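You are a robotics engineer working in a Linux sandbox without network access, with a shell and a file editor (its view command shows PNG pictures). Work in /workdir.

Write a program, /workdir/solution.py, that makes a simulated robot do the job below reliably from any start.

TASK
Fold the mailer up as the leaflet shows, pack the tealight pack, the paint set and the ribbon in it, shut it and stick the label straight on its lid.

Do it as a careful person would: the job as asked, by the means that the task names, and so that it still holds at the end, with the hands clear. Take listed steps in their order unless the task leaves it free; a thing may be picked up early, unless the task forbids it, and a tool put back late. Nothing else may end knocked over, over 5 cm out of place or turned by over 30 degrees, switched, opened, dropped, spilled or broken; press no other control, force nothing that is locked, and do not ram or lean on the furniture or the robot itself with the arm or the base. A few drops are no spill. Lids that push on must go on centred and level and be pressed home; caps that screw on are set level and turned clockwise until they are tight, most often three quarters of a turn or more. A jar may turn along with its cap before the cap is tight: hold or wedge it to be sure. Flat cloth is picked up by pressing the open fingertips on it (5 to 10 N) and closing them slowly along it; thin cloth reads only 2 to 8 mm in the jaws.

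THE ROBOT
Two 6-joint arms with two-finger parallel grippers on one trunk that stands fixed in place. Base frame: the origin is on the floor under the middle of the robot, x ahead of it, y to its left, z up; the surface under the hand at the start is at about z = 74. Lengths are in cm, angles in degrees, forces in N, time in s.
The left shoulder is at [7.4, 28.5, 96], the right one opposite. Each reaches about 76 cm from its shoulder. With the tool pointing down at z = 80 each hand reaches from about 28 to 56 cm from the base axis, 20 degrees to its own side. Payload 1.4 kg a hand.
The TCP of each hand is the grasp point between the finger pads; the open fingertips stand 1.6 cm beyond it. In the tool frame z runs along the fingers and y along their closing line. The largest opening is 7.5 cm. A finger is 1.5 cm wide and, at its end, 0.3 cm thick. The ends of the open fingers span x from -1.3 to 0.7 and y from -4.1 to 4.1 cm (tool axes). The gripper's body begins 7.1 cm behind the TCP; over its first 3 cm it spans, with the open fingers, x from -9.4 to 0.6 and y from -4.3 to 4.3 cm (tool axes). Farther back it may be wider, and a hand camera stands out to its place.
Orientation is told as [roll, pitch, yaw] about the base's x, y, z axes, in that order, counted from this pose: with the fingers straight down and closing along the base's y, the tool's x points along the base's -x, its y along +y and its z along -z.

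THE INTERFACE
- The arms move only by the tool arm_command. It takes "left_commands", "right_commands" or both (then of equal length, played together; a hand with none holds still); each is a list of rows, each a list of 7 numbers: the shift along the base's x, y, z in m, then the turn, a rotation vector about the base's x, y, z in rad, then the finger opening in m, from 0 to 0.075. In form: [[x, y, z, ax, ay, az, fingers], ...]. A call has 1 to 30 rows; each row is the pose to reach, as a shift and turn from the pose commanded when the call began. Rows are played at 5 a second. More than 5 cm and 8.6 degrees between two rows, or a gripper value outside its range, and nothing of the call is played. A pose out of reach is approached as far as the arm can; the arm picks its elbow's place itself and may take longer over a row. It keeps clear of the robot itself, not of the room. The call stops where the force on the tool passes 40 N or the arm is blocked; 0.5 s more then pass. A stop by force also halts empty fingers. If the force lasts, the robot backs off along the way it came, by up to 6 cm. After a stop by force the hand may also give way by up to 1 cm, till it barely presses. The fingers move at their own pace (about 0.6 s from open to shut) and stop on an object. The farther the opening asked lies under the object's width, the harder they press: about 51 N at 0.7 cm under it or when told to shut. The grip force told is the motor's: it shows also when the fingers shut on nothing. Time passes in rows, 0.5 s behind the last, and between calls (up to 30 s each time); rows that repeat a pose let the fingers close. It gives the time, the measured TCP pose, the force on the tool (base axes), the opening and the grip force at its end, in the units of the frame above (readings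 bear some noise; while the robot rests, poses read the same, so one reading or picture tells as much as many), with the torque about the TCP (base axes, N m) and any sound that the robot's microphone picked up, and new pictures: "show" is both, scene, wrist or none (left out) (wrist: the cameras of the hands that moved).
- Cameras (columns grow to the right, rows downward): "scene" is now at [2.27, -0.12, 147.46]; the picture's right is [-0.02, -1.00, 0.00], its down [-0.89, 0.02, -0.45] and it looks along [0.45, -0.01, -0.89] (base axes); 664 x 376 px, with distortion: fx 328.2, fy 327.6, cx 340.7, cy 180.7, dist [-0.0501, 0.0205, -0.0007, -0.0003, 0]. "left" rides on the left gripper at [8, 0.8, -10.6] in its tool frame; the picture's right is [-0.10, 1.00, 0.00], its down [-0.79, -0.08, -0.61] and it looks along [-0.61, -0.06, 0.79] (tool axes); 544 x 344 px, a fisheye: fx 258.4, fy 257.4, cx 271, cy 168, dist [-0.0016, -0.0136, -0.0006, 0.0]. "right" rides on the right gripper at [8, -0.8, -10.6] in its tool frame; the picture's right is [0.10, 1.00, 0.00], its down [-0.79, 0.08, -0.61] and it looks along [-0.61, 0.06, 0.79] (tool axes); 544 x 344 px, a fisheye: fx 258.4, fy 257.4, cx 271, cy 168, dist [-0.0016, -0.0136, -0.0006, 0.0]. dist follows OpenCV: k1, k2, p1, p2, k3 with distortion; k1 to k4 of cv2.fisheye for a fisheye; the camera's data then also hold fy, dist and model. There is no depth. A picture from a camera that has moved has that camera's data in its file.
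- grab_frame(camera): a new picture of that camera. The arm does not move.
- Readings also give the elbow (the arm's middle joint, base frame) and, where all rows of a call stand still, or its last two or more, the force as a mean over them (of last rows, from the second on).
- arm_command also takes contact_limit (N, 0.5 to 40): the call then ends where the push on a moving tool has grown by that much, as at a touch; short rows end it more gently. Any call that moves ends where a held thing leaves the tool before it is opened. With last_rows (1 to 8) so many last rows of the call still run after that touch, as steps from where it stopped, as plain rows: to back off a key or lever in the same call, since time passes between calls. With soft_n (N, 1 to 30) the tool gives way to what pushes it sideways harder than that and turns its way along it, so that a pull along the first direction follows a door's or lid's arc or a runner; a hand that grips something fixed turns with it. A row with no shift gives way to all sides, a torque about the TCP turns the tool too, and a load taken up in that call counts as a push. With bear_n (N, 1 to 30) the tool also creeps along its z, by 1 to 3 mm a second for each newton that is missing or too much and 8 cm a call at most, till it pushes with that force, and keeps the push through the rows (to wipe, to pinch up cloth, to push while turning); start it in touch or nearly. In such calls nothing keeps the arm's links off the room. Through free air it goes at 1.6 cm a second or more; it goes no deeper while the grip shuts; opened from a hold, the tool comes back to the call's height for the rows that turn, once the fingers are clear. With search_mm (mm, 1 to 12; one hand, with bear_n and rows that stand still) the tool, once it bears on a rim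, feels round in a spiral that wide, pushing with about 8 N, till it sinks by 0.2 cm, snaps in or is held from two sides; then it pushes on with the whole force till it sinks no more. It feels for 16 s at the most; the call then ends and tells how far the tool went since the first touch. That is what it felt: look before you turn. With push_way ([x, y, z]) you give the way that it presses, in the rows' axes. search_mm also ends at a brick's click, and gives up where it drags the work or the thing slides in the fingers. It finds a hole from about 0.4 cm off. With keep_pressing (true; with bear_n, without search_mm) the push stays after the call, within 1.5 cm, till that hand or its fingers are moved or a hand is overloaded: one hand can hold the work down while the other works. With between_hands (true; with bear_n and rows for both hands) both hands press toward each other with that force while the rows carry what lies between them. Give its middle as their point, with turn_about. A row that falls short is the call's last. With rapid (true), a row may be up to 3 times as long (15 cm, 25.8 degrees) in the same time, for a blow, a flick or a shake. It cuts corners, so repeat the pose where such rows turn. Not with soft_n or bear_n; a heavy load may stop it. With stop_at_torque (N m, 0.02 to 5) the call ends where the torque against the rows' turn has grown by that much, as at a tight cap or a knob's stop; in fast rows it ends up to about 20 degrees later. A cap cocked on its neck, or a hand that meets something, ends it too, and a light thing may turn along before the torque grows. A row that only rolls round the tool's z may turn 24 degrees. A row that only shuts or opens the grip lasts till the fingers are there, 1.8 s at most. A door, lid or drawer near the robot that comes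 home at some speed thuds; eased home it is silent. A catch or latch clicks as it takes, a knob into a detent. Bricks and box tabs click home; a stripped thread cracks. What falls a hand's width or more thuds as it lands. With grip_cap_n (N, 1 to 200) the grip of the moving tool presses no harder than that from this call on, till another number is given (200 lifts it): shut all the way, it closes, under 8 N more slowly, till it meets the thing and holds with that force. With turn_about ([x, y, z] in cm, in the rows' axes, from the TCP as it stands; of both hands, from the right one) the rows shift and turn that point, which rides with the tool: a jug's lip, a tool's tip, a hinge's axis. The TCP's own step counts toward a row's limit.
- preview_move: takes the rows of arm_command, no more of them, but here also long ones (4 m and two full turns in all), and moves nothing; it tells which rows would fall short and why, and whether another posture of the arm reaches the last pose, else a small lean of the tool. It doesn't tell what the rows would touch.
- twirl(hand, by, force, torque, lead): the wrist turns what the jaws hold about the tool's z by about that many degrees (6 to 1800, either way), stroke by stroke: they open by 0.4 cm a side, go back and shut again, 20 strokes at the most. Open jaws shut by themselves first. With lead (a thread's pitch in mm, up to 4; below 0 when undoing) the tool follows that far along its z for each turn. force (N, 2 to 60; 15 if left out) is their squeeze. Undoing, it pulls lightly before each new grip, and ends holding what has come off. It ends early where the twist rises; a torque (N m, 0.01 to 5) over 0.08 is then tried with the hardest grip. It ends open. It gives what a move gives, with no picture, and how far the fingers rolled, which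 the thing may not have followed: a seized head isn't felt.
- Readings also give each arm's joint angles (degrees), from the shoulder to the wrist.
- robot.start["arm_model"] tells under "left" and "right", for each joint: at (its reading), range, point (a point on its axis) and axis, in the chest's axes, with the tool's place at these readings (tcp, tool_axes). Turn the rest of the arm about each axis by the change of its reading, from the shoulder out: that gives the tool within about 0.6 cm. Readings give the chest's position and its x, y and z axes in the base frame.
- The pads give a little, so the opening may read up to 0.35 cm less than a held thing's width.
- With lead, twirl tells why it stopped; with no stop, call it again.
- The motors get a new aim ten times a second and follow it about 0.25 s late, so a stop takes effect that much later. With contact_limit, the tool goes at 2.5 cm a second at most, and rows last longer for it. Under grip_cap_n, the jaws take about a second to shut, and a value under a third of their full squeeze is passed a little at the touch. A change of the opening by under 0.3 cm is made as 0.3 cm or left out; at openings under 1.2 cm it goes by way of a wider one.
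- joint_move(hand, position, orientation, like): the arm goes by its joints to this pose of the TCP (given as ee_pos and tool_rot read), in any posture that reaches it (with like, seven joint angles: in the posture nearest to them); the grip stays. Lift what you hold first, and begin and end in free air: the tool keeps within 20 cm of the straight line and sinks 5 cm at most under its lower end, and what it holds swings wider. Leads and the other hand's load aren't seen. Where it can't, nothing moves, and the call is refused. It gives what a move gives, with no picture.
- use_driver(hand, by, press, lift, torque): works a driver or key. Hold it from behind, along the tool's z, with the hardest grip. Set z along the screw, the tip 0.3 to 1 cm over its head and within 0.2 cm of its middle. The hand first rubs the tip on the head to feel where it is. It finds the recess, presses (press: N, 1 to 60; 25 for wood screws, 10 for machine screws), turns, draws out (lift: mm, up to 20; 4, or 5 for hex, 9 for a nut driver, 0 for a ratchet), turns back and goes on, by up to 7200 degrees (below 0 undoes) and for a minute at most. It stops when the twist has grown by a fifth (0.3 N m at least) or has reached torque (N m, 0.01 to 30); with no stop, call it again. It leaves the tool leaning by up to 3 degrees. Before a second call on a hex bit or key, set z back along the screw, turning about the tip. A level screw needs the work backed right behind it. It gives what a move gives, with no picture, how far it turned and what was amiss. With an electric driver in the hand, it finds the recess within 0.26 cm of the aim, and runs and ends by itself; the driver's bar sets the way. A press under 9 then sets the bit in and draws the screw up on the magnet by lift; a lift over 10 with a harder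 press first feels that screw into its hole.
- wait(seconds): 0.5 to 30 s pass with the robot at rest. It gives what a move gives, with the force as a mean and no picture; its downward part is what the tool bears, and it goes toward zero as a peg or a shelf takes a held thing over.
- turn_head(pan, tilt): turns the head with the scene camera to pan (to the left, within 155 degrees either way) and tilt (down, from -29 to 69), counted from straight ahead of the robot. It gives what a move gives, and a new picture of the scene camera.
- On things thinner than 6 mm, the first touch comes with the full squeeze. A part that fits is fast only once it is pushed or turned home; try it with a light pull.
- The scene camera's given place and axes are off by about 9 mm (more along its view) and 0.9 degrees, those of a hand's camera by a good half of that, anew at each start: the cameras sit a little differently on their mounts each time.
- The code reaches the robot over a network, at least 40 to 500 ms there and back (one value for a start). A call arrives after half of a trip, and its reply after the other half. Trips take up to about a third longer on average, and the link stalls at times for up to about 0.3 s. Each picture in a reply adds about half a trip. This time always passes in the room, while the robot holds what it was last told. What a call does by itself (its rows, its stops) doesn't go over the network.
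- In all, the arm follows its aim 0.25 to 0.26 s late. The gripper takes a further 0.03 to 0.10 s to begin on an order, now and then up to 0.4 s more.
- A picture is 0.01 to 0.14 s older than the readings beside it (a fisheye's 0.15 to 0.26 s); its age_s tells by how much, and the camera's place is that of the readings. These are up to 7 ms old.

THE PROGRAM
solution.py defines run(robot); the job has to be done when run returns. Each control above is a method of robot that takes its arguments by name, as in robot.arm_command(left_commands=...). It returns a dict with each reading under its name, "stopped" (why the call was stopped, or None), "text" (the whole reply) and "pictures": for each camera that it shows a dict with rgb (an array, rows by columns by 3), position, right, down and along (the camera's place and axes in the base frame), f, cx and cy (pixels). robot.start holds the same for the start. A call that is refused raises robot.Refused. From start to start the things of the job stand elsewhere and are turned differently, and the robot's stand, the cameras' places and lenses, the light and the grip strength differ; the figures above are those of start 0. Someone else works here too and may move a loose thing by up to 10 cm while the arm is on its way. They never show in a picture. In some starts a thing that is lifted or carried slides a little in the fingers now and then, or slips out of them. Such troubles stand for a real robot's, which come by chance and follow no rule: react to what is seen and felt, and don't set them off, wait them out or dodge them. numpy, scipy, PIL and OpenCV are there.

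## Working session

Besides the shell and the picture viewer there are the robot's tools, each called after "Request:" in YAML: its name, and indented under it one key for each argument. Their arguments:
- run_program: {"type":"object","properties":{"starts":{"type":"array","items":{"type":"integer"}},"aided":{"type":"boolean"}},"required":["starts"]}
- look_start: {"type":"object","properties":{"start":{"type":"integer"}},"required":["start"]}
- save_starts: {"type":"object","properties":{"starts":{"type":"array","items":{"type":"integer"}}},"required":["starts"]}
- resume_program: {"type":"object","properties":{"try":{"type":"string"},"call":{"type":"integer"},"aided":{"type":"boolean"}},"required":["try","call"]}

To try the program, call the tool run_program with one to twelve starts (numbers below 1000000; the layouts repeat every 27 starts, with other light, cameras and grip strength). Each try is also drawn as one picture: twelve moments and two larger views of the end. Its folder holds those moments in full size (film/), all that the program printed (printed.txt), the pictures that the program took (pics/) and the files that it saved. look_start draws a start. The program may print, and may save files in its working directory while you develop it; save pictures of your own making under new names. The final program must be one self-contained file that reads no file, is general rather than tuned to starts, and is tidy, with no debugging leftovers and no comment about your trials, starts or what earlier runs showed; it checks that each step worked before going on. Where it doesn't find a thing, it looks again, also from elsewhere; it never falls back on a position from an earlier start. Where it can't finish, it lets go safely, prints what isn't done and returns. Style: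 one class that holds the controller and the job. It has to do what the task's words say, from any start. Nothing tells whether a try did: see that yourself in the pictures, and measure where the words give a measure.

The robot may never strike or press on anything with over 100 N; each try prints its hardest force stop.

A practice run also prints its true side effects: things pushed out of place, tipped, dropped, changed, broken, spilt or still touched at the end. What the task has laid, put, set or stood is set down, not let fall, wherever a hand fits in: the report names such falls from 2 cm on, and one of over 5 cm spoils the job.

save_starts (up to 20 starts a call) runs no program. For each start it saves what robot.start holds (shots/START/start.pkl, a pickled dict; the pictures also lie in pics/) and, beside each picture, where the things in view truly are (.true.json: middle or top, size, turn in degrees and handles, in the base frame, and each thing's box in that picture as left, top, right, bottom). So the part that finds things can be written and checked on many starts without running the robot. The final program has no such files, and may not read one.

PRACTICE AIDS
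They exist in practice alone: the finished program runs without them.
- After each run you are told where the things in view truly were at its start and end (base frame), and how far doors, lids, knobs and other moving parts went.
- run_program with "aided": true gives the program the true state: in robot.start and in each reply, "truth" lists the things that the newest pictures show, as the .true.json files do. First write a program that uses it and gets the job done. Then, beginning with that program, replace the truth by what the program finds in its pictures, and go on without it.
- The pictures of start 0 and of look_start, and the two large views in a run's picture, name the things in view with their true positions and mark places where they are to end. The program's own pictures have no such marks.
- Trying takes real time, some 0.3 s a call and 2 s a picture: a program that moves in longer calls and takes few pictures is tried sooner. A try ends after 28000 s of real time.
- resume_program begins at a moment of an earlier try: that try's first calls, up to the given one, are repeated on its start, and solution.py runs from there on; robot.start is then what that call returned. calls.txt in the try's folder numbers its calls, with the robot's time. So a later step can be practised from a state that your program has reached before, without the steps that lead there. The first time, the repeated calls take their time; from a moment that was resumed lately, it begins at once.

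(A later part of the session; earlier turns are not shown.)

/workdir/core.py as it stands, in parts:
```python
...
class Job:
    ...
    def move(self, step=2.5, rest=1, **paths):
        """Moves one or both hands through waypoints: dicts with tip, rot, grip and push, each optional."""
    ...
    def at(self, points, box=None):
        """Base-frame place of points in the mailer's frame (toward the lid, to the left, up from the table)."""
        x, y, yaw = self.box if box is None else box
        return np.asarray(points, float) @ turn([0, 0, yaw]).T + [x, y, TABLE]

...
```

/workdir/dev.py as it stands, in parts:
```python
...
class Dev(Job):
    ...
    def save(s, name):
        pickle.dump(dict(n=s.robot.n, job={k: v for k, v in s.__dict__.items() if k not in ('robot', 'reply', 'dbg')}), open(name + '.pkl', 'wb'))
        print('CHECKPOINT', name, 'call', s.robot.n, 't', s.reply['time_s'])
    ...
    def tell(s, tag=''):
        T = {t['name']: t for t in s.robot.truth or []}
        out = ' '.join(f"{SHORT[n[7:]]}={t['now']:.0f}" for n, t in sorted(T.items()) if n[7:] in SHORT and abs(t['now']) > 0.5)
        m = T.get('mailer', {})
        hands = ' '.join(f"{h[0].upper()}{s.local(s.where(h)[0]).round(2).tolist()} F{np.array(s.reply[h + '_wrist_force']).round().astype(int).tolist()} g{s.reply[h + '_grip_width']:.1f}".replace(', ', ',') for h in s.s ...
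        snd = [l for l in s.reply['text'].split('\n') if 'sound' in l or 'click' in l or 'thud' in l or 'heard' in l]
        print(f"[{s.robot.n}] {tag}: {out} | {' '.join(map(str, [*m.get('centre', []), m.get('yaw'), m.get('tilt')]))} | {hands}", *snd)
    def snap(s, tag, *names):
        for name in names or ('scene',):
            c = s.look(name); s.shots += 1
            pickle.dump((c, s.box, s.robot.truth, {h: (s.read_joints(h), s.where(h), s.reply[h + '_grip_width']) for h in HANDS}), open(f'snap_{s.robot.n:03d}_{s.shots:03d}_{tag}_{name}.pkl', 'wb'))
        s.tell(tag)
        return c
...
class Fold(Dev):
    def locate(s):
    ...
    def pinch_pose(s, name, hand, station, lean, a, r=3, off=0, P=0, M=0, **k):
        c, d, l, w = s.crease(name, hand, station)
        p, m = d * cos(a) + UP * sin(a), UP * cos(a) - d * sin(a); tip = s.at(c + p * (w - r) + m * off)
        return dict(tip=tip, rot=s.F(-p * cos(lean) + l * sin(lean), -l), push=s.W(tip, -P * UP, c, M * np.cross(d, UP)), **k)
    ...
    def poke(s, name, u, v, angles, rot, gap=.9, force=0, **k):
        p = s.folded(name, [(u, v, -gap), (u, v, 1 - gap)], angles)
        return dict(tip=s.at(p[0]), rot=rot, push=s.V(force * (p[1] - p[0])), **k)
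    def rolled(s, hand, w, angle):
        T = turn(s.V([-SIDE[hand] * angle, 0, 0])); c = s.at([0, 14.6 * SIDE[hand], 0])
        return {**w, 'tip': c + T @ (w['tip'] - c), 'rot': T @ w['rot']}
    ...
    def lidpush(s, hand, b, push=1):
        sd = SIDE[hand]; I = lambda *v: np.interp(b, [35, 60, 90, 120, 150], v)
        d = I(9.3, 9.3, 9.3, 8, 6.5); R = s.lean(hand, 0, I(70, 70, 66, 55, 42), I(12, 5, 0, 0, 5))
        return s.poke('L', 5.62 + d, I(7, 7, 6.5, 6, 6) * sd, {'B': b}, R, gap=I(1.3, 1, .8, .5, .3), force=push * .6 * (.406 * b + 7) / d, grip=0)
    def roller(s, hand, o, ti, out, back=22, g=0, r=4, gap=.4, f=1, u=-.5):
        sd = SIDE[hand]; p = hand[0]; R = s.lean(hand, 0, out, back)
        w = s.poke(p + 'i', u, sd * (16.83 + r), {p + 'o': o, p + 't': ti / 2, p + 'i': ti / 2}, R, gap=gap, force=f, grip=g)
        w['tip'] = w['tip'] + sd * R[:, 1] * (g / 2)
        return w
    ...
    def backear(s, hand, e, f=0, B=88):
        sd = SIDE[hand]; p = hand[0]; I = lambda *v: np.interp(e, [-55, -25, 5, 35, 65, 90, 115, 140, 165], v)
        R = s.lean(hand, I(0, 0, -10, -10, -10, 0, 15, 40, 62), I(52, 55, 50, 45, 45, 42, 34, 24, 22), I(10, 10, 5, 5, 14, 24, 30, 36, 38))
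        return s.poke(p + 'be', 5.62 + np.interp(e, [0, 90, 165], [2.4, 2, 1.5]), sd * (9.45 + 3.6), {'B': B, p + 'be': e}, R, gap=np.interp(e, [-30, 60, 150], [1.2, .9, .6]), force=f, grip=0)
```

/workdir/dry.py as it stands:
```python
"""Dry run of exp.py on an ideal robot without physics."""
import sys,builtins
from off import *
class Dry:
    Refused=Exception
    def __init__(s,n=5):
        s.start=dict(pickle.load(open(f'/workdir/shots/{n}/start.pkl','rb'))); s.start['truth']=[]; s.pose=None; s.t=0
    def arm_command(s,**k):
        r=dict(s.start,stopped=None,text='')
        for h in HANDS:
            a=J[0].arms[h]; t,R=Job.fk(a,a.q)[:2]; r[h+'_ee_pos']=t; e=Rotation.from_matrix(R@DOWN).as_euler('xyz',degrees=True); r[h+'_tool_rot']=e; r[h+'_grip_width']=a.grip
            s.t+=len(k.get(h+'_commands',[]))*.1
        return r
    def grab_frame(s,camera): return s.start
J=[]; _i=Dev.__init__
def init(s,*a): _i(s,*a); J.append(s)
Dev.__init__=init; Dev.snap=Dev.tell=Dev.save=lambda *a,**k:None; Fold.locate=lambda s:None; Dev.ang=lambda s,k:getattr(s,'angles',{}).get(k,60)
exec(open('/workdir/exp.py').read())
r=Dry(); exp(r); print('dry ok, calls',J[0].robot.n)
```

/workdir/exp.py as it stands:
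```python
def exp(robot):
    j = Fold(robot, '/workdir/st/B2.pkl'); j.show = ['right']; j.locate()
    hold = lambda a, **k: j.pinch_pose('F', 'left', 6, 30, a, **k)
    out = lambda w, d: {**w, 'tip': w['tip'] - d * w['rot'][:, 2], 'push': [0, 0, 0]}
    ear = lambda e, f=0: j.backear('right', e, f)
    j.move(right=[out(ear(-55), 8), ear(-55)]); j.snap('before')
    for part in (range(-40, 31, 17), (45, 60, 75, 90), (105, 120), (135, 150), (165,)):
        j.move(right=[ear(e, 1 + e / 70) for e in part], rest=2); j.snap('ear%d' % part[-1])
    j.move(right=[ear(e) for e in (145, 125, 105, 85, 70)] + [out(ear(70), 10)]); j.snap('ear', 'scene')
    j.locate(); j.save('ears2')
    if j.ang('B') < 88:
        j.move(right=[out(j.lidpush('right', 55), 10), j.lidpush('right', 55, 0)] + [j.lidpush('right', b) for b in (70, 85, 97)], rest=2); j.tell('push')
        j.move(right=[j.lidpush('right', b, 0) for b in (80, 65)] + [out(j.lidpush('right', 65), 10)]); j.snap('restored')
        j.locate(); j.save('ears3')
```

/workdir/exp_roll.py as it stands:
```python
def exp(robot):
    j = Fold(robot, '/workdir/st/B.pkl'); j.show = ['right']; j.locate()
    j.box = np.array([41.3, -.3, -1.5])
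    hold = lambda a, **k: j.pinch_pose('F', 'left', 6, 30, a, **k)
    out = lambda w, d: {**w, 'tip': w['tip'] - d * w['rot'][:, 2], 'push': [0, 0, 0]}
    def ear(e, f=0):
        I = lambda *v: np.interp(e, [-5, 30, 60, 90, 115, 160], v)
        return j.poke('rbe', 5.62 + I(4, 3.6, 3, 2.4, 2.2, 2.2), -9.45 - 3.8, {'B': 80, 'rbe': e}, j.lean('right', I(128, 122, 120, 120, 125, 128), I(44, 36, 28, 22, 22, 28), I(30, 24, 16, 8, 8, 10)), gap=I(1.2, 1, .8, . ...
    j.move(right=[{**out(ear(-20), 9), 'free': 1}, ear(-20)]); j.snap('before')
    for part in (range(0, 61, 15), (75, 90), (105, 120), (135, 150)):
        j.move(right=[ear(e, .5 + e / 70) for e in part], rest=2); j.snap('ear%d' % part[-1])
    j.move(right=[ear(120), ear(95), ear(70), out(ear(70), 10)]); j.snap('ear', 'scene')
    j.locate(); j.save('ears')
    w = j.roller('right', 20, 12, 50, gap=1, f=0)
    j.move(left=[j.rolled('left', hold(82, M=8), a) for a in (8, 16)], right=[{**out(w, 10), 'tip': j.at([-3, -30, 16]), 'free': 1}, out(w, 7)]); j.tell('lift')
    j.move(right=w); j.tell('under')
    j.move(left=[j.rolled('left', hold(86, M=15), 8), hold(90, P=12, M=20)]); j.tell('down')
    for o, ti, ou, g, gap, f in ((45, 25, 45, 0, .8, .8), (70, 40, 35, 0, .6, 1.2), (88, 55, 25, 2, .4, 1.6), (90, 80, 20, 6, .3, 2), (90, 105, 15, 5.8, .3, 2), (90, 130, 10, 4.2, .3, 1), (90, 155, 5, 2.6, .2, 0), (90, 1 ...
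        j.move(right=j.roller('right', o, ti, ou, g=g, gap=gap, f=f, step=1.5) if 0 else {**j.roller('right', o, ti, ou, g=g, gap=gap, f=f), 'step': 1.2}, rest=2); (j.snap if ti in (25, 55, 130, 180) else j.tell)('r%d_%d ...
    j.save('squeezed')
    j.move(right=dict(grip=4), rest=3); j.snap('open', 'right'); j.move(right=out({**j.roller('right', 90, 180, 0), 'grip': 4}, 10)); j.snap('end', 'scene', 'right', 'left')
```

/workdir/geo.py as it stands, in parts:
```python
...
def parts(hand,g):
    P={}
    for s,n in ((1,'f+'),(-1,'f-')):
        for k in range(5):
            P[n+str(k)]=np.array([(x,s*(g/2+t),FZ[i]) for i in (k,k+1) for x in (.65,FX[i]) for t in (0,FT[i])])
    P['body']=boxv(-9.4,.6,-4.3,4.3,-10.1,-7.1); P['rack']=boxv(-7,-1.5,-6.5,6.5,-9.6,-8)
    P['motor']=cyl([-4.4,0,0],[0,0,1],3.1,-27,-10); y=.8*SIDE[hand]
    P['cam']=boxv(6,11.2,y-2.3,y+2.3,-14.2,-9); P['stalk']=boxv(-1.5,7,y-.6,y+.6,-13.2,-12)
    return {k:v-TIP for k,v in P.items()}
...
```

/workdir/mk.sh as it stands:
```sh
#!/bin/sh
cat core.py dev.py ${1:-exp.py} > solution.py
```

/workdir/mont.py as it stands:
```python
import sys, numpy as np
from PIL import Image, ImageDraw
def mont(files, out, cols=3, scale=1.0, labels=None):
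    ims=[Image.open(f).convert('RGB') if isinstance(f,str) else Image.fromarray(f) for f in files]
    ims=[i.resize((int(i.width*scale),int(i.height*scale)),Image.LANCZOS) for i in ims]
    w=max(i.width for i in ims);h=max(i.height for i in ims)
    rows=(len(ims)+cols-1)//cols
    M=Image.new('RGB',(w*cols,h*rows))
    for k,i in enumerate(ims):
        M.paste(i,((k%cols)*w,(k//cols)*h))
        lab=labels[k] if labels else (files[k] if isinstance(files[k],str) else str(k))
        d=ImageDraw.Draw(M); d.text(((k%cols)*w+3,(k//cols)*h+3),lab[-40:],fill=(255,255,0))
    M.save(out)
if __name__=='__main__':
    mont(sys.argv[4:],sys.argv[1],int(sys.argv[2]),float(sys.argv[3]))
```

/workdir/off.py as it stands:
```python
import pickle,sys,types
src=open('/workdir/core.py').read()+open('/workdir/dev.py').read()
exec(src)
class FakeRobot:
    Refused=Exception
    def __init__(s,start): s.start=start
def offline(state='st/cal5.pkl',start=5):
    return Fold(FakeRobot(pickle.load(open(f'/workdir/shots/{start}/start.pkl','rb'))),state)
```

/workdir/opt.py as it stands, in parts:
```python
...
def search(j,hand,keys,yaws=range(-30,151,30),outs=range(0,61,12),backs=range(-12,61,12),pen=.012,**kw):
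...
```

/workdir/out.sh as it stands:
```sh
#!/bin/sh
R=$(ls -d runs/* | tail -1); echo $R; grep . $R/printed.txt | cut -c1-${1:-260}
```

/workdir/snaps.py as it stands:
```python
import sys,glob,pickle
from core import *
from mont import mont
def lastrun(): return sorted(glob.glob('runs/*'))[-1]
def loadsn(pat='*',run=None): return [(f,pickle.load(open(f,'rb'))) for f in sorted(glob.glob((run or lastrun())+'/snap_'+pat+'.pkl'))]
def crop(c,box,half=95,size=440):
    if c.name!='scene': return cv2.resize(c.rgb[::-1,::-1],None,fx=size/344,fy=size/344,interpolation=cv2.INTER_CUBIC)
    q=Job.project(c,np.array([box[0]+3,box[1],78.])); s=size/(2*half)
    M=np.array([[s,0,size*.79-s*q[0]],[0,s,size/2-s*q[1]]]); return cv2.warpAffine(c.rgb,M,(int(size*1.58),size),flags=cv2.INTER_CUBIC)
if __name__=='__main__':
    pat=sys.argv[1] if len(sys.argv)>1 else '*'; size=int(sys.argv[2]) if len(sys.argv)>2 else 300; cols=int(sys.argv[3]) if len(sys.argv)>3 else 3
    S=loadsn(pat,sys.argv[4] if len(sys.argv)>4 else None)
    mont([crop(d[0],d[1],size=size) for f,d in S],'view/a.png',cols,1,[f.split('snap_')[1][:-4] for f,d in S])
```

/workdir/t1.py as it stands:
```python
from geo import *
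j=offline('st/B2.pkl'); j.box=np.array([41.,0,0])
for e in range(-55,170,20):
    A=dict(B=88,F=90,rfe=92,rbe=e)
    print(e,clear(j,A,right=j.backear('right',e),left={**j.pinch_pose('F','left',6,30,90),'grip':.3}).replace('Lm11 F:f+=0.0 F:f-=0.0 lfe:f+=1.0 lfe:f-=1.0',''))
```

```bash
cd /workdir; sed -i 's/I(0, 0, -10, -10, -10, 0, 15, 40, 62), I(52, 55, 50, 45, 45, 42, 34, 24, 22), I(10, 10, 5, 5, 14, 24, 30, 36, 38)/I(0, 0, -10, -15, -20, -15, 10, 40, 62), I(55, 55, 52, 48, 48, 46, 36, 24, 22), I(0, 0, 0, 3, 14, 27, 36, 40, 40)/' dev.py; python3 t1.py | cut -c1-150; python3 - <<'EOF'
s=open('/workdir/exp.py').read()
s=s.replace("j.move(right=[out(ear(-55), 8), ear(-55)]); j.snap('before')","w = {**ear(-55), 'tip': j.at([10.8, -12.3, 2.6])}; j.move(right=[out(w, 8), w]); j.snap('before')").replace("range(-40, 31, 17)","range(-20, 31, 25)")
open('/workdir/exp.py','w').write(s)
EOF
python3 dry.py && ./mk.sh
```

```text
-55 Rm5 rbe:f+=-0.1 rbe:f-=-0.1 | Lm14 F:f+=0.0 F:f-=0.0 lfe:f+=1.0 lfe:f-=1.0 | hands=20.4
-35 Rm6 rbe:f+=-0.1 rbe:f-=-0.1 | Lm14 F:f+=0.0 F:f-=0.0 lfe:f+=1.0 lfe:f-=1.0 | hands=20.9
-15 Rm6 rbe:f+=-0.1 rbe:f-=-0.1 | Lm14 F:f+=0.0 F:f-=0.0 lfe:f+=1.0 lfe:f-=1.0 | hands=21.0
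5 Rm8 rbe:f+=0.3 rbe:f-=0.3 | Lm14 F:f+=0.0 F:f-=0.0 lfe:f+=1.0 lfe:f-=1.0 | hands=20.7
25 Rm9 rbe:f+=0.2 rbe:f-=0.3 | Lm14 F:f+=0.0 F:f-=0.0 lfe:f+=1.0 lfe:f-=1.0 | hands=20.1
45 Rm10 rbe:f+=0.2 rbe:f-=0.3 | Lm14 F:f+=0.0 F:f-=0.0 lfe:f+=1.0 lfe:f-=1.0 | hands=19.3
65 Rm10 rbe:f+=0.2 rbe:f-=0.4 | Lm14 F:f+=0.0 F:f-=0.0 lfe:f+=1.0 lfe:f-=1.0 | hands=17.9
85 Rm11 rbe:f+=0.2 rbe:f-=0.5 | Lm14 F:f+=0.0 F:f-=0.0 lfe:f+=1.0 lfe:f-=1.0 | hands=16.3
105 Rm10 rfe:f+=0.8 rbe:f+=0.4 rbe:f-=0.7 rw:body=0.8 rw:f+=0.7 | Lm14 F:f+=0.0 F:f-=0.0 lfe:f+=1.0 lfe:f-=1.0 | hands=12.8
125 Rm10 table:cam=0.3 rfe:f+=-0.1 rfe:f-=0.6 rbe:f+=0.2 rbe:f-=0.4 rw:body=0.6 rw:f-=1.0 | Lm14 F:f+=0.0 F:f-=0.0 lfe:f+=1.0 lfe:f-=1.0 | hands=8.1
145 Rm11 F:body=0.4 rfe:f+=0.2 rfe:f-=0.4 rbe:f+=0.1 rbe:f-=0.1 | Lm14 F:f+=0.0 F:f-=0.0 lfe:f+=1.0 lfe:f-=1.0 | hands=4.3
165 Rm12 base:f+=0.9 F:body=0.2 F:rack=0.6 rfe:body=0.9 rfe:f+=0.8 rbe:f+=0.2 rbe:f-=0.1 | Lm14 F:f+=0.0 F:f-=0.0 lfe:f+=1.0 lfe:f-=1.0 | hands=2.6
dry ok, calls 143
```

```bash
cd /workdir; sed -i 's/I(0, 0, -10, -15, -20, -15, 10, 40, 62), I(55, 55, 52, 48, 48, 46, 36, 24, 22), I(0, 0, 0, 3, 14, 27, 36, 40, 40)/I(0, 0, -10, -15, -20, -20, 0, 40, 62), I(55, 55, 52, 48, 48, 46, 34, 20, 20), I(0, 0, 0, 3, 14, 27, 34, 37, 37)/' dev.py; python3 t1.py | cut -c1-150 | tail -5; python3 dry.py && ./mk.sh
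```

```text
85 Rm11 rbe:f+=0.2 rbe:f-=0.5 | Lm14 F:f+=0.0 F:f-=0.0 lfe:f+=1.0 lfe:f-=1.0 | hands=16.4
105 Rm11 rfe:f+=0.8 rbe:f+=0.4 rbe:f-=0.7 rw:body=0.1 rw:f+=0.3 | Lm14 F:f+=0.0 F:f-=0.0 lfe:f+=1.0 lfe:f-=1.0 | hands=12.9
125 Rm11 rfe:f+=-0.1 rfe:f-=0.5 rbe:f+=0.2 rbe:f-=0.4 rw:body=0.2 rw:f-=0.4 | Lm14 F:f+=0.0 F:f-=0.0 lfe:f+=1.0 lfe:f-=1.0 | hands=8.1
145 Rm12 F:body=0.9 L:body=0.6 rfe:f+=0.6 rfe:f-=0.7 rbe:f+=0.1 rbe:f-=0.1 rw:rack=0.9 | Lm14 F:f+=0.0 F:f-=0.0 lfe:f+=1.0 lfe:f-=1.0 | hands=3.6
165 Rm13 base:f+=1.0 F:body=0.8 F:rack=0.9 L:rack=0.6 rbe:f+=0.2 rbe:f-=0.1 | Lm14 F:f+=0.0 F:f-=0.0 lfe:f+=1.0 lfe:f-=1.0 | hands=2.3
dry ok, calls 143
```

Request:
resume_program:
  try: "033_start5"
  call: 136
  aided: true

```text
start 5: the program ran to its end; ended at 334 s after 14 calls; force stops 0; side effects: parcel front is still touched; picture: runs/034_start5/film.png
truly, at the start (base frame, cm): mailer middle [42.6, -3.6, 74.1], turned -86.0 degrees; tealight pack middle [42.2, -40.5, 75.9], turned -73.0 degrees; mailer inside top [43.0, -3.6, 74.3], turned -86.0 degrees; paint set middle [50.9, -38.3, 75.9], turned -80.0 degrees; ribbon middle [59.6, -36.1, 75.8], turned -76.0 degrees; label middle [54.5, 31.0, 81.5], turned -90.0 degrees; mailer left front ear middle [33.0, 7.7, 74.1], turned to -0.0 degrees (shut 90.0, open 0.0); mailer front wall middle [33.8, -4.3, 74.1], turned to -0.0 degrees (shut 90.0, open 0.0); mailer left outer wall middle [41.6, 9.4, 74.1], turned to -0.0 degrees (shut 90.0, open 0.0); mailer left wall top middle [41.3, 12.8, 74.1], turned to 0.0 degrees (shut 90.0, open 0.0); mailer left inner wall middle [41.0, 16.3, 74.1], turned to 0.0 degrees (shut 90.0, open 0.0); mailer left back ear middle [50.3,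 9.0, 74.1], turned to 0.0 degrees (shut 90.0, open 0.0); mailer right front ear middle [34.9, -16.2, 74.1], turned to -0.0 degrees (shut 90.0, open 0.0); mailer back wall middle [51.4, -2.9, 74.1], turned to -0.0 degrees (shut 90.0, open 0.0); mailer right outer wall middle [43.6, -16.6, 74.1], turned to -0.0 degrees (shut 90.0, open 0.0); mailer right wall top middle [43.8, -20.0, 74.1], turned to 0.0 degrees (shut 90.0, open 0.0)
truly, at the end (base frame, cm): mailer middle [42.1, 2.4, 74.2], turned -86.0 degrees; tealight pack middle [42.2, -40.5, 75.9], turned -73.0 degrees; mailer inside top [42.5, 2.5, 74.3], turned -86.0 degrees; paint set middle [50.9, -38.3, 75.9], turned -80.0 degrees; ribbon middle [59.6, -36.1, 75.8], turned -76.0 degrees; label middle [54.5, 31.0, 81.5], turned -90.0 degrees; mailer left front ear middle [35.7, 14.0, 77.2], turned to 1.0 degrees (shut 90.0, open 0.0); mailer front wall middle [36.6, 2.1, 77.3], turned to 92.1 degrees (shut 90.0, open 0.0); mailer left outer wall middle [41.1, 15.4, 74.2], turned to 0.4 degrees (shut 90.0, open 0.0); mailer right inner wall middle [43.5, -17.4, 74.7], turned to 0.4 degrees (shut 90.0, open 0.0); mailer right wall top middle [43.3, -14.0, 74.4], turned to 1.1 degrees (shut 90.0, open 0.0); mailer left wall top middle [40.9, 18.9, 74.2], turned to 1.2 degrees (shut 90.0, open 0.0); mailer back wall middle [47.6, 2.8, 77.3], turned to 91.5 degrees (shut 90.0, open 0.0); mailer left back ear middle [48.2, 14.5, 77.2], turned to -34.4 degrees (shut 90.0, open 0.0); mailer right outer wall middle [43.0, -10.5, 74.3], turned to 2.4 degrees (shut 90.0, open 0.0); mailer left lid wing middle [47.6, 13.9, 85.9], turned to 1.3 degrees (shut 90.0, open 0.0)
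truly, parts that move: mailer left front ear turns from 90 (shut) to 0 (open) degrees: -0 at the start, -0 to 1 on the way, 1 at the end; mailer front wall turns from 90 (shut) to 0 (open) degrees: -0 at the start, -0 to 92.4 on the way, 92.1 at the end; mailer left outer wall turns from 90 (shut) to 0 (open) degrees: -0 at the start, -0 to 0.8 on the way, 0.4 at the end; mailer left wall top turns from 90 (shut) to 0 (open) degrees: 0 at the start, 0 to 1.2 on the way, 1.2 at the end; mailer left inner wall turns from 90 (shut) to 0 (open) degrees: 0 at the start, 0 to 1.3 on the way, 1.3 at the end; mailer left back ear turns from 90 (shut) to 0 (open) degrees: 0 at the start, -34.4 to 0 on the way, -34.4 at the end; mailer right front ear turns from 90 (shut) to 0 (open) degrees: -0 at the start, -0 to 91.6 on the way, 91.5 at the end; mailer back wall turns from 90 (shut) to 0 (open) degrees: -0 at the start, -0 to 156.6 on the way, 91.5 at the end
```

```bash
cd /workdir; ./out.sh; python3 snaps.py '*' 260 3
```

```text
runs/034_start5
[138] before: B=92 F=90 lfe=1 lt=1 rbe=-34 rw=7 ro=8 | 41.4 -0.4 74.1 -93.0 0 | R[10.95,-12.38,2.92] F[0,0,0] g0.0
[140] ear30: F=90 lfe=1 lt=1 rbe=10 rfe=92 rw=7 | 41.2 -0.5 74.2 -93.0 0 | R[4.99,-13.01,2.4] F[2,-1,-1] g0.0
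[142] ear90: F=90 lfe=1 lw=1 lt=1 rbe=14 rfe=92 rw=7 ro=-2 rt=2 | 41.1 -0.4 74.2 -94.0 1 | R[5.06,-11.21,3.63] F[4,-4,1] g0.0
[144] ear120: B=96 F=91 lfe=1 lo=1 lt=1 rbe=22 rfe=92 rw=55 rt=1 | 41.5 0.5 74.2 -90.0 0 | R[6.6,-9.97,4.6] F[2,-8,2] g0.0
[146] ear150: B=94 F=92 lfe=1 lo=1 lt=1 rbe=34 rfe=92 rw=89 rt=1 | 42.3 2.2 74.2 -83.0 0 | R[8.92,-9.29,5.97] F[1,-13,4] g0.0
[148] ear165: B=96 F=92 lfe=1 lt=1 rbe=6 rfe=92 rw=89 ro=2 rt=1 | 42.7 3.0 74.2 -81.0 0 | R[10.55,-9.58,7.03] F[1,-15,8] g0.0
[150] ear: B=92 F=92 lbe=-34 lfe=1 lw=1 lt=1 rfe=92 ro=2 rt=1 | 42.1 2.4 74.2 -86.0 0 | R[0.11,-18.73,8.62] F[1,0,-1] g0.0
CHECKPOINT ears2 call 150 t 333.2
```

```bash
cd /workdir; grep . runs/031_start5/printed.txt | cut -c1-170; grep . runs/030_start5/printed.txt | cut -c1-190 | head -9
```

```text
[134] behind: B=69 F=90 lfe=1 lt=1 L=-1 rbe=74 rw=8 ro=7 | 41.7 0.3 74.1 -89.0 0 | R[10.07,-7.58,5.04] F[0,0,0] g0.0
[136] push80: B=87 F=90 lfe=1 L=-1 rbe=74 rfe=92 rw=9 ro=7 | 41.7 0.3 74.2 -89.0 0 | R[6.52,-7.54,6.49] F[2,-1,0] g0.0
[138] free: B=79 F=90 lbe=-1 lfe=1 lt=1 L=-1 rbe=74 rw=9 ro=7 | 41.7 0.3 74.1 -89.0 0 | R[10.07,-7.41,5.87] F[-2,0,1] g0.0
[140] push92: B=91 F=91 lfe=1 L=-1 rbe=73 rfe=92 rw=9 ro=6 | 41.5 0.2 74.3 -90.0 1 | R[5.64,-7.44,6.85] F[3,-1,-1] g0.0
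[142] free: B=79 F=90 lbe=-1 lfe=1 lt=1 L=-1 rbe=73 rw=9 ro=8 | 41.5 0.2 74.1 -90.0 0 | R[10.19,-7.35,5.76] F[-2,1,1] g0.0
[144] push100: B=92 F=92 lfe=1 rbe=73 rfe=92 rw=9 ro=2 | 41.4 0.1 74.4 -91.0 2 | R[5.06,-7.49,7.0] F[4,-1,0] g0.0
[146] free: B=79 F=90 lbe=-1 lfe=1 lt=1 rbe=73 rw=9 ro=8 | 41.4 0.1 74.1 -91.0 0 | R[10.28,-7.39,5.84] F[-2,0,0] g0.0
[148] wait: B=79 F=90 lbe=-1 lfe=1 lt=1 rbe=73 rw=9 ro=8 | 41.4 0.1 74.1 -91.0 0 | R[10.34,-7.43,5.85] F[-2,1,1] g0.0
[122] before: F=89 lfe=1 lo=1 lt=1 rbe=-3 rfe=92 rw=8 ro=4 | 41.5 -0.3 74.1 -92.0 0 | R[9.3,-13.21,4.34] F[0,-3,1] g0.0
[124] ear60: F=89 lfe=1 lo=1 lt=1 rbe=25 rfe=92 rw=8 ro=2 | 41.5 -0.3 74.1 -91.0 0 | R[4.79,-13.07,4.48] F[0,-5,4] g0.0
[126] ear90: F=90 lfe=1 lt=1 rbe=77 rfe=92 rw=8 ro=6 | 41.7 0.3 74.1 -89.0 0 | R[2.82,-10.11,4.3] F[-2,-3,3] g0.0
[128] ear120: B=81 F=90 lfe=1 rbe=116 rfe=92 rw=8 ro=7 | 41.7 0.3 74.1 -89.0 0 | R[3.33,-7.28,3.65] F[-1,-2,0] g0.0
[130] ear150: B=69 F=90 lfe=1 L=-1 rbe=138 rfe=92 rw=8 ro=7 | 41.7 0.3 74.1 -89.0 0 | R[4.94,-5.98,3.72] F[-2,-1,0] g0.0
[132] ear: F=90 lbe=-1 lfe=1 lt=1 rbe=74 rfe=92 rw=8 | 41.7 0.3 74.1 -89.0 0 | R[0.68,-15.79,12.22] F[0,1,0] g0.0
CHECKPOINT ears call 132 t 305.3
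[133] lift: B=69 F=83 lbe=-1 lfe=1 li=3 lo=2 lt=10 ro=7 | 42.1 0.9 78.1 -89.0 15 | R[-2.75,-25.73,8.24] F[0,0,0] g0.0
[134] under: B=69 F=83 lbe=-1 lfe=1 lo=2 lt=9 rfe=92 ro=7 | 42.1 0.9 78.1 -89.0 15 | R[-0.66,-20.25,4.23] F[-1,-1,1] g0.0
```

View /workdir/view/a.png

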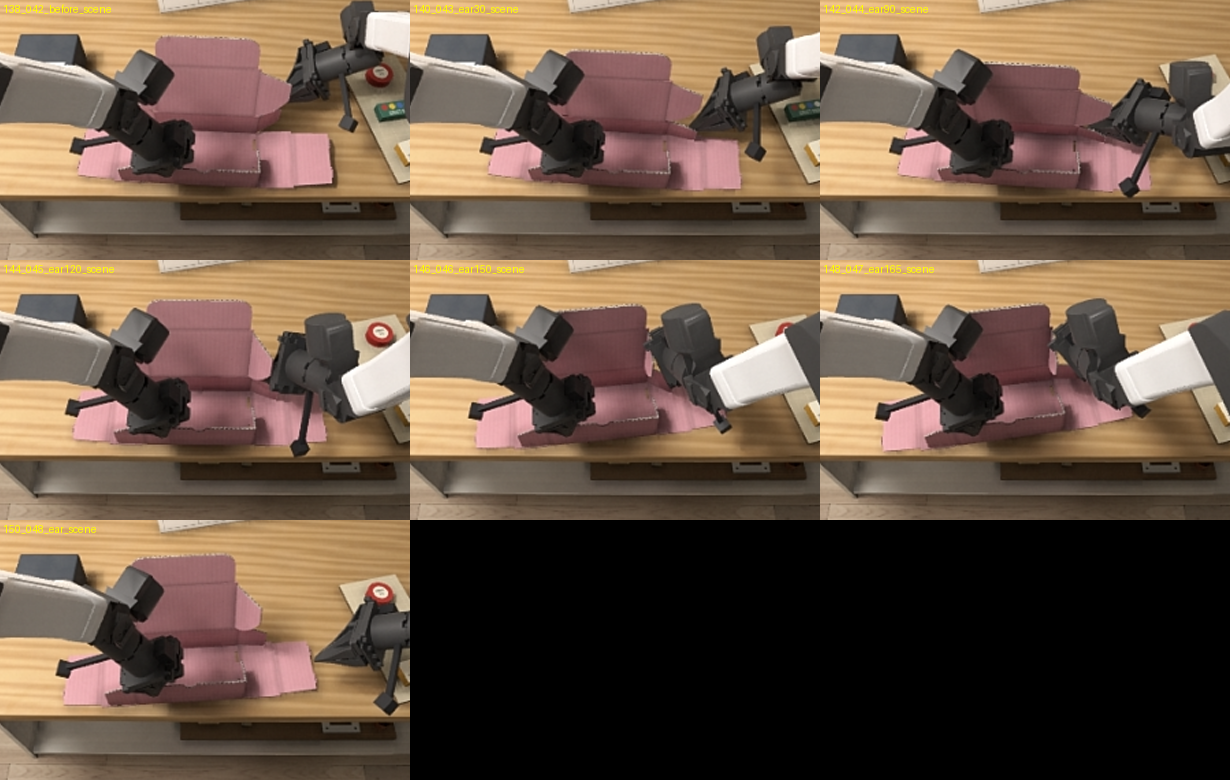

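```bash
cd /workdir; sed -i "s/P\['cam'\]=boxv(6,11.2,y-2.3,y+2.3,-14.2,-9)/P['cam']=boxv(6.5,10.5,y-2,y+2,-13.5,-9.5)/" geo.py; sed -i 's/np.interp(e, \[0, 90, 165\], \[2.4, 2, 1.5\])/np.interp(e, [0, 50, 100, 165], [.9, 1.8, 1.6, 1.2])/' dev.py; sed -i 's/10.8, -12.3, 2.6/10.8, -12.8, 1.2/; s/ear(e, 1 + e \/ 70)/ear(e, .5 + e \/ 70)/; s/range(-20, 31, 25)/(-20, 5), (20, 35)/' exp.py; sed -i "s/j.move(right=\[ear(e, .5 + e \/ 70) for e in part\], rest=2); j.snap('ear%d' % part\[-1\])/&\n        if j.ang('rbe') is not None and j.ang('rbe') < part[-1] - 45: return/" exp.py; python3 t1.py | cut -c1-150 | sed 's/| Lm.*//' ; python3 dry.py && ./mk.sh
```

```text
-55 Rm5 table:f-=0.7 rbe:f+=-0.1 rbe:f-=-0.1 
-35 Rm6 table:f-=0.7 rbe:f+=-0.1 rbe:f-=-0.1 
-15 Rm6 table:f-=0.7 rbe:f+=-0.1 rbe:f-=-0.1 
5 Rm8 table:f-=0.8 rbe:f+=0.3 rbe:f-=0.3 ro:f+=0.9 ro:f-=0.7 
25 Rm9 rbe:f+=0.2 rbe:f-=0.3 ro:f-=1.0 
45 Rm10 rbe:f+=0.2 rbe:f-=0.3 
65 Rm10 rbe:f+=0.2 rbe:f-=0.4 
85 Rm11 rbe:f+=0.2 rbe:f-=0.5 
105 Rm11 rfe:f+=0.8 rbe:f+=0.4 rbe:f-=0.7 rw:body=0.1 rw:f+=0.4 
125 Rm11 base:f+=1.0 base:f-=0.9 rfe:f+=-0.1 rfe:f-=0.5 rbe:f+=0.2 rbe:f-=0.4 rw:body=0.2 rw:f-=0.4 
145 Rm12 base:f+=0.8 base:f-=0.9 F:body=0.6 L:body=0.6 rfe:f+=0.3 rfe:f-=0.5 rbe:f+=0.1 rbe:f-=0.1 rw:rack=0.9 
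165 Rm13 table:f+=0.9 base:f+=0.7 base:f-=0.8 F:body=0.6 F:rack=0.6 L:rack=0.6 rbe:f+=0.2 rbe:f-=0.1 
dry ok, calls 139
```

Request:
resume_program:
  try: "033_start5"
  call: 136
  aided: true

```text
start 5: the program ran to its end; ended at 343 s after 19 calls; force stops 0; side effects: parcel front is still touched; picture: runs/035_start5/film.png
truly, at the start (base frame, cm): mailer middle [42.6, -3.6, 74.1], turned -86.0 degrees; tealight pack middle [42.2, -40.5, 75.9], turned -73.0 degrees; mailer inside top [43.0, -3.6, 74.3], turned -86.0 degrees; paint set middle [50.9, -38.3, 75.9], turned -80.0 degrees; ribbon middle [59.6, -36.1, 75.8], turned -76.0 degrees; label middle [54.5, 31.0, 81.5], turned -90.0 degrees; mailer left front ear middle [33.0, 7.7, 74.1], turned to -0.0 degrees (shut 90.0, open 0.0); mailer front wall middle [33.8, -4.3, 74.1], turned to -0.0 degrees (shut 90.0, open 0.0); mailer left outer wall middle [41.6, 9.4, 74.1], turned to -0.0 degrees (shut 90.0, open 0.0); mailer left wall top middle [41.3, 12.8, 74.1], turned to 0.0 degrees (shut 90.0, open 0.0); mailer left inner wall middle [41.0, 16.3, 74.1], turned to 0.0 degrees (shut 90.0, open 0.0); mailer left back ear middle [50.3, 9.0, 74.1], turned to 0.0 degrees (shut 90.0, open 0.0); mailer right front ear middle [34.9, -16.2, 74.1], turned to -0.0 degrees (shut 90.0, open 0.0); mailer back wall middle [51.4, -2.9, 74.1], turned to -0.0 degrees (shut 90.0, open 0.0); mailer right outer wall middle [43.6, -16.6, 74.1], turned to -0.0 degrees (shut 90.0, open 0.0); mailer right wall top middle [43.8, -20.0, 74.1], turned to 0.0 degrees (shut 90.0, open 0.0)
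truly, at the end (base frame, cm): mailer middle [41.5, 0.1, 74.1], turned -91.0 degrees; tealight pack middle [42.2, -40.5, 75.9], turned -73.0 degrees; mailer inside top [41.9, 0.1, 74.3], turned -91.0 degrees; paint set middle [50.9, -38.3, 75.9], turned -80.0 degrees; ribbon middle [59.6, -36.1, 75.8], turned -76.0 degrees; mailer left front ear middle [36.3, 12.2, 77.2], turned to 1.0 degrees (shut 90.0, open 0.0); mailer front wall middle [35.9, 0.2, 77.3], turned to 90.5 degrees (shut 90.0, open 0.0); mailer right lid wing middle [45.9, -10.3, 86.2], turned to 47.3 degrees (shut 90.0, open 0.0); mailer left outer wall middle [41.9, 13.1, 74.2], turned to 0.2 degrees (shut 90.0, open 0.0); mailer left wall top middle [42.0, 16.5, 74.2], turned to 1.2 degrees (shut 90.0, open 0.0); mailer back wall middle [47.1, -0.1, 77.3], turned to 91.4 degrees (shut 90.0, open 0.0); mailer left back ear middle [48.8, 11.5, 77.2], turned to -33.7 degrees (shut 90.0, open 0.0); mailer right back ear middle [44.4, -9.7, 77.1], turned to 84.4 degrees (shut 90.0, open 0.0); mailer left lid wing middle [48.1, 10.9, 85.9], turned to 1.3 degrees (shut 90.0, open 0.0); mailer left inner wall middle [42.0, 20.0, 74.3], turned to 1.3 degrees (shut 90.0, open 0.0); mailer right inner wall middle [41.0, -19.8, 75.4], turned to 0.4 degrees (shut 90.0, open 0.0)
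truly, parts that move: mailer left front ear turns from 90 (shut) to 0 (open) degrees: -0 at the start, -0 to 1 on the way, 1 at the end; mailer front wall turns from 90 (shut) to 0 (open) degrees: -0 at the start, -0 to 91.4 on the way, 90.5 at the end; mailer left outer wall turns from 90 (shut) to 0 (open) degrees: -0 at the start, -0 to 0.2 on the way, 0.2 at the end; mailer left wall top turns from 90 (shut) to 0 (open) degrees: 0 at the start, 0 to 1.2 on the way, 1.2 at the end; mailer left inner wall turns from 90 (shut) to 0 (open) degrees: 0 at the start, 0 to 1.3 on the way, 1.3 at the end; mailer left back ear turns from 90 (shut) to 0 (open) degrees: 0 at the start, -34.4 to 0 on the way, -33.7 at the end; mailer right front ear turns from 90 (shut) to 0 (open) degrees: -0 at the start, -0 to 91.7 on the way, 72.1 at the end; mailer back wall turns from 90 (shut) to 0 (open) degrees: -0 at the start, -0 to 92.2 on the way, 91.4 at the end
```

```bash
cd /workdir; ./out.sh; python3 snaps.py '*' 260 3
```

```text
runs/035_start5
[138] before: B=92 F=90 lfe=1 lt=1 rbe=-34 rw=7 ro=8 | 41.4 -0.4 74.1 -93.0 0 | R[10.65,-12.88,1.33] F[-3,1,0] g0.0
[140] ear5: F=90 lfe=1 lt=1 rbe=-8 rfe=92 rw=7 ro=7 | 41.3 -0.4 74.2 -93.0 0 | R[6.82,-13.25,0.62] F[2,-1,-2] g0.0
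[142] ear35: F=90 lfe=1 lt=1 rbe=21 rfe=92 rw=7 ro=2 | 41.2 -0.5 74.1 -94.0 0 | R[4.58,-13.02,1.67] F[1,-2,-1] g0.0
[144] ear90: B=90 F=90 lfe=1 rbe=86 rfe=92 rw=7 ro=8 | 41.2 -0.5 74.2 -93.0 0 | R[2.05,-10.12,2.04] F[0,-3,-1] g0.0
[146] ear120: B=82 F=90 lfe=1 lt=1 rbe=90 rfe=92 rw=57 ro=8 | 41.9 0.2 74.2 -89.0 0 | R[3.05,-8.67,1.95] F[0,-2,-2] g0.0
[148] ear150: B=77 F=91 lfe=1 lt=1 rbe=135 rfe=92 rw=113 ro=8 | 41.9 0.2 74.2 -89.0 1 | R[4.52,-6.6,2.54] F[-3,-2,1] g0.0
[150] ear165: B=77 F=91 lfe=1 lt=1 L=-13 rbe=156 rfe=92 rw=61 ro=8 | 41.9 0.2 74.2 -89.0 1 | R[5.32,-5.77,2.6] F[-2,-1,0] g0.0
[152] ear: B=80 F=90 lfe=1 lt=1 rbe=84 rfe=72 rw=47 ro=8 | 41.8 0.2 74.1 -90.0 0 | R[0.3,-18.78,8.28] F[1,0,-1] g0.0
CHECKPOINT ears2 call 152 t 335.0
[153] push: B=92 F=91 lfe=1 lt=1 L=-4 rbe=84 rfe=72 rw=47 ro=4 T=-1 | 41.5 0.1 74.2 -91.0 1 | R[5.4,-6.63,9.11] F[4,-2,0] g0.0
[155] restored: B=91 F=90 lbe=-34 lfe=1 li=1 lw=1 lt=1 rbe=84 rw=47 | 41.5 0.1 74.1 -91.0 0 | R[10.0,-16.43,11.67] F[1,0,0] g0.0
CHECKPOINT ears3 call 155 t 342.5
```

```bash
cd /workdir; cat > t1.py <<'EOF'
from opt import *
j=offline('st/B.pkl')
keys=[]
for e in (-25,5,35,65,90,115,140,162):
    A=dict(B=np.interp(e,[90,140],[90,79]),F=90,rfe=92,rbe=e,ro=3,L=0)
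    h=np.interp(e,[0,50,100,165],[1.2,1.8,1.6,1.4])
    keys.append((e,A,lambda R,A=A,h=h,e=e:j.poke('rbe',5.62+h,-9.45-3.6,A,R,gap=.6,grip=0),['rbe!','base','ro'],('left',lambda:{**j.pinch_pose('F','left',6,30,90),'grip':.3})))
search(j,'right',keys,yaws=range(-75,1,15),outs=range(0,61,10),backs=range(-10,41,10),pen=.004)
search(j,'right',keys[2:],yaws=range(90,166,15),outs=range(0,61,10),backs=range(-10,41,10),pen=.004)
EOF
time python3 t1.py
```

```text
-25 [0, 50, 20] rbe=1.8 rw=1.9 rt=2.0 ri=2.2
5 [-15, 40, -10] rbe=1.3 rt=2.4
35 [-15, 40, -10] rw=2.4 rt=2.2
65 [-15, 50, 10] rw=1.9 rt=2.4 ri=1.8
90 [0, 50, 30] table=1.8 rfe=1.8 rw=2.0 ro=2.4 rt=2.5 ri=2.0
115 [-15, 50, 30] table=2.2 rfe=1.2 rw=2.0 ri=1.4
140 [-30, 40, 30] B=1.8 rfe=1.2 rw=1.1
162 [-30, 40, 40] table=2.3 F=2.5 B=1.2 L=2.1 rfe=1.1 rw=1.1 ro=1.7 rt=1.7 ri=1.7
35 [120, 50, 30] rbe=2.2 rt=1.9 ri=2.0
65 [120, 40, 20] F=2.4 rfe=1.8 rbe=1.4 rw=2.1
90 [90, 50, 20] table=1.0 rfe=1.1 rbe=1.4 rw=1.2 ri=1.6
115 [90, 40, 20] rfe=0.8 rbe=1.0 rw=1.5
140 [120, 20, 10] B=2.3 L=2.0 rfe=1.8 rbe=2.0 rw=2.0 hands=1.9
162 [105, 20, 20] F=1.7 B=1.2 L=1.7 rfe=1.7 hands=1.3
real	0m16.079s
user	0m16.169s
sys	0m0.064s
```

```bash
cd /workdir; grep . runs/030_start5/printed.txt | cut -c1-200 | tail -14; python3 snaps.py '*r90*' 300 2 runs/030_start5; ls runs/030_start5
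```

```text
[133] lift: B=69 F=83 lbe=-1 lfe=1 li=3 lo=2 lt=10 ro=7 | 42.1 0.9 78.1 -89.0 15 | R[-2.75,-25.73,8.24] F[0,0,0] g0.0
[134] under: B=69 F=83 lbe=-1 lfe=1 lo=2 lt=9 rfe=92 ro=7 | 42.1 0.9 78.1 -89.0 15 | R[-0.66,-20.25,4.23] F[-1,-1,1] g0.0
[135] down: F=91 lbe=-1 lfe=1 lo=1 lt=1 rbe=74 rfe=92 ri=2 ro=21 rt=3 | 42.0 1.2 74.1 -89.0 0 | R[-0.66,-20.29,4.19] F[0,0,0] g0.0
[137] r45_25: F=91 lbe=-1 lfe=1 lo=1 lt=1 rbe=74 rfe=92 ri=7 rw=8 ro=41 rt=8 | 42.0 1.2 74.2 -89.0 0 | R[-0.45,-16.84,8.56] F[1,0,-1] g0.0
[138] r70_40: F=91 lbe=-1 lfe=1 lo=1 lt=1 rbe=82 rfe=92 ri=6 rw=8 ro=72 rt=7 | 42.0 1.2 74.1 -89.0 0 | R[-0.53,-11.3,10.46] F[0,-2,-1] g0.0
[140] r88_55: F=91 lbe=-1 lfe=1 lo=1 lt=1 rbe=92 rfe=92 ri=13 rw=8 ro=90 rt=17 | 42.0 1.2 74.1 -89.0 0 | R[-0.49,-8.06,9.37] F[-1,-3,2] g2.0
[141] r90_80: F=91 lbe=-1 lfe=1 lo=1 lt=1 rbe=97 rfe=92 ri=14 rw=8 ro=90 rt=50 | 42.0 1.2 74.1 -89.0 0 | R[-0.31,-8.04,7.45] F[-1,0,2] g6.0
[142] r90_105: B=69 F=91 lfe=1 lo=1 lt=1 rbe=97 rfe=92 ri=35 rw=8 ro=89 rt=60 | 42.0 1.2 74.1 -89.0 0 | R[-0.31,-7.81,5.97] F[-1,0,4] g5.7
[144] r90_130: B=69 F=91 lfe=1 lo=1 lt=1 rbe=88 rfe=92 ri=75 rw=8 ro=88 rt=47 | 42.0 1.2 74.1 -89.0 0 | R[-0.1,-7.23,4.83] F[-2,0,4] g4.2
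[145] r90_155: B=69 F=91 lfe=1 lo=1 lt=1 rbe=89 rfe=92 ri=102 rw=8 ro=89 rt=34 | 42.0 1.2 74.1 -89.0 0 | R[-0.1,-7.43,4.63] F[-3,-3,9] g2.8
[147] r90_180: B=69 F=91 lfe=1 lo=1 lt=1 rbe=89 rfe=92 ri=113 rw=8 ro=90 rt=30 | 42.0 1.2 74.1 -89.0 0 | R[-0.13,-7.6,4.51] F[-3,-3,11] g2.3
CHECKPOINT squeezed call 147 t 332.4
[149] open: B=69 F=91 lfe=1 lo=1 rbe=89 rfe=92 ri=101 rw=8 ro=89 rt=33 | 42.0 1.2 74.1 -89.0 0 | R[0.35,-7.26,4.06] F[-1,-1,3] g4.0
[153] end: B=69 F=91 lbe=-1 lfe=1 lo=1 lt=1 rbe=74 rfe=92 ri=60 ro=50 rt=29 | 42.0 1.2 74.1 -89.0 0 | R[-4.13,-8.73,11.58] F[0,0,-2] g4.0
calls.txt
ears.pkl
film
film.png
pics
printed.txt
snap_122_035_before_scene.pkl
snap_124_036_ear60_scene.pkl
snap_126_037_ear90_scene.pkl
snap_128_038_ear120_scene.pkl
snap_130_039_ear150_scene.pkl
snap_132_040_ear_scene.pkl
snap_137_041_r45_25_scene.pkl
snap_140_042_r88_55_scene.pkl
snap_144_043_r90_130_scene.pkl
snap_147_044_r90_180_scene.pkl
snap_149_045_open_right.pkl
snap_151_046_end_scene.pkl
snap_152_047_end_right.pkl
snap_153_048_end_left.pkl
solution.py
squeezed.pkl
```

```bash
cd /workdir; cp runs/035_start5/ears3.pkl st/; cp exp.py exp_ear.py; cat > exp.py <<'EOF'
KEYS = ((45, 25, 45, 0, .8, .8), (70, 40, 35, 0, .6, 1.2), (88, 55, 25, 2, .4, 1.6), (90, 80, 20, 6, .3, 2), (90, 105, 15, 5.8, .3, 2), (90, 130, 10, 4.2, .3, 1), (90, 155, 5, 2.6, .2, 0), (90, 180, 0, 0, .15, 0))
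def exp(robot):
    j = Fold(robot, '/workdir/st/ears.pkl'); j.show = ['right']; j.locate()
    hold = lambda a, **k: j.pinch_pose('F', 'left', 6, 30, a, **k)
    out = lambda w, d: {**w, 'tip': w['tip'] - d * w['rot'][:, 2], 'push': [0, 0, 0]}
    rl = lambda o, ti, ou, g, gap, f: {**j.roller('right', o, ti, ou, g=g, gap=gap, f=f), 'step': 1.2}
    w = j.roller('right', 20, 12, 50, gap=1, f=0)
    j.move(left=[j.rolled('left', hold(82, M=8), a) for a in (8, 16)], right=[{**out(w, 10), 'tip': j.at([-3, -30, 16]), 'free': 1}, out(w, 7)])
    j.move(right=w); j.move(left=[j.rolled('left', hold(86, M=15), 8), hold(90, P=12, M=20)]); j.tell('down')
    j.move(right=[rl(*k) for k in KEYS[:3]]); j.tell('up'); j.move(right=[rl(*KEYS[1]), rl(*KEYS[0]), rl(30, 15, 48, 0, 1.5, 0), out(rl(30, 15, 48, 0, 1.5, 0), 6)]); j.tell('rel')
    j.move(right=[out(j.lidpush('right', 50), 10), j.lidpush('right', 50, 0)] + [j.lidpush('right', b) for b in (70, 85, 95)], rest=2); j.tell('push')
    j.move(right=[j.lidpush('right', b, 0) for b in (80, 60)] + [out(j.lidpush('right', 60), 10), out(rl(30, 15, 48, 0, 1.5, 0), 6), rl(30, 15, 48, 0, 1.5, 0)]); j.snap('restored')
    j.locate(); j.save('pre79')
    for k in KEYS:
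        j.move(right=rl(*k), rest=2, grip_cap_n=200); (j.snap if k[1] in (55, 130, 180) else j.tell)('r%d_%d' % k[:2])
    j.move(right={**rl(*KEYS[-1]), 'push': [0, 0, -12]}, rest=3); j.snap('pressed')
    j.move(right=dict(grip=4, push=[0, 0, 0]), rest=3); j.snap('open', 'right'); j.move(right=out({**j.roller('right', 90, 180, 0), 'grip': 4}, 10)); j.snap('end', 'scene', 'right')
EOF
python3 dry.py && ./mk.sh
```

```text
dry ok, calls 150
```

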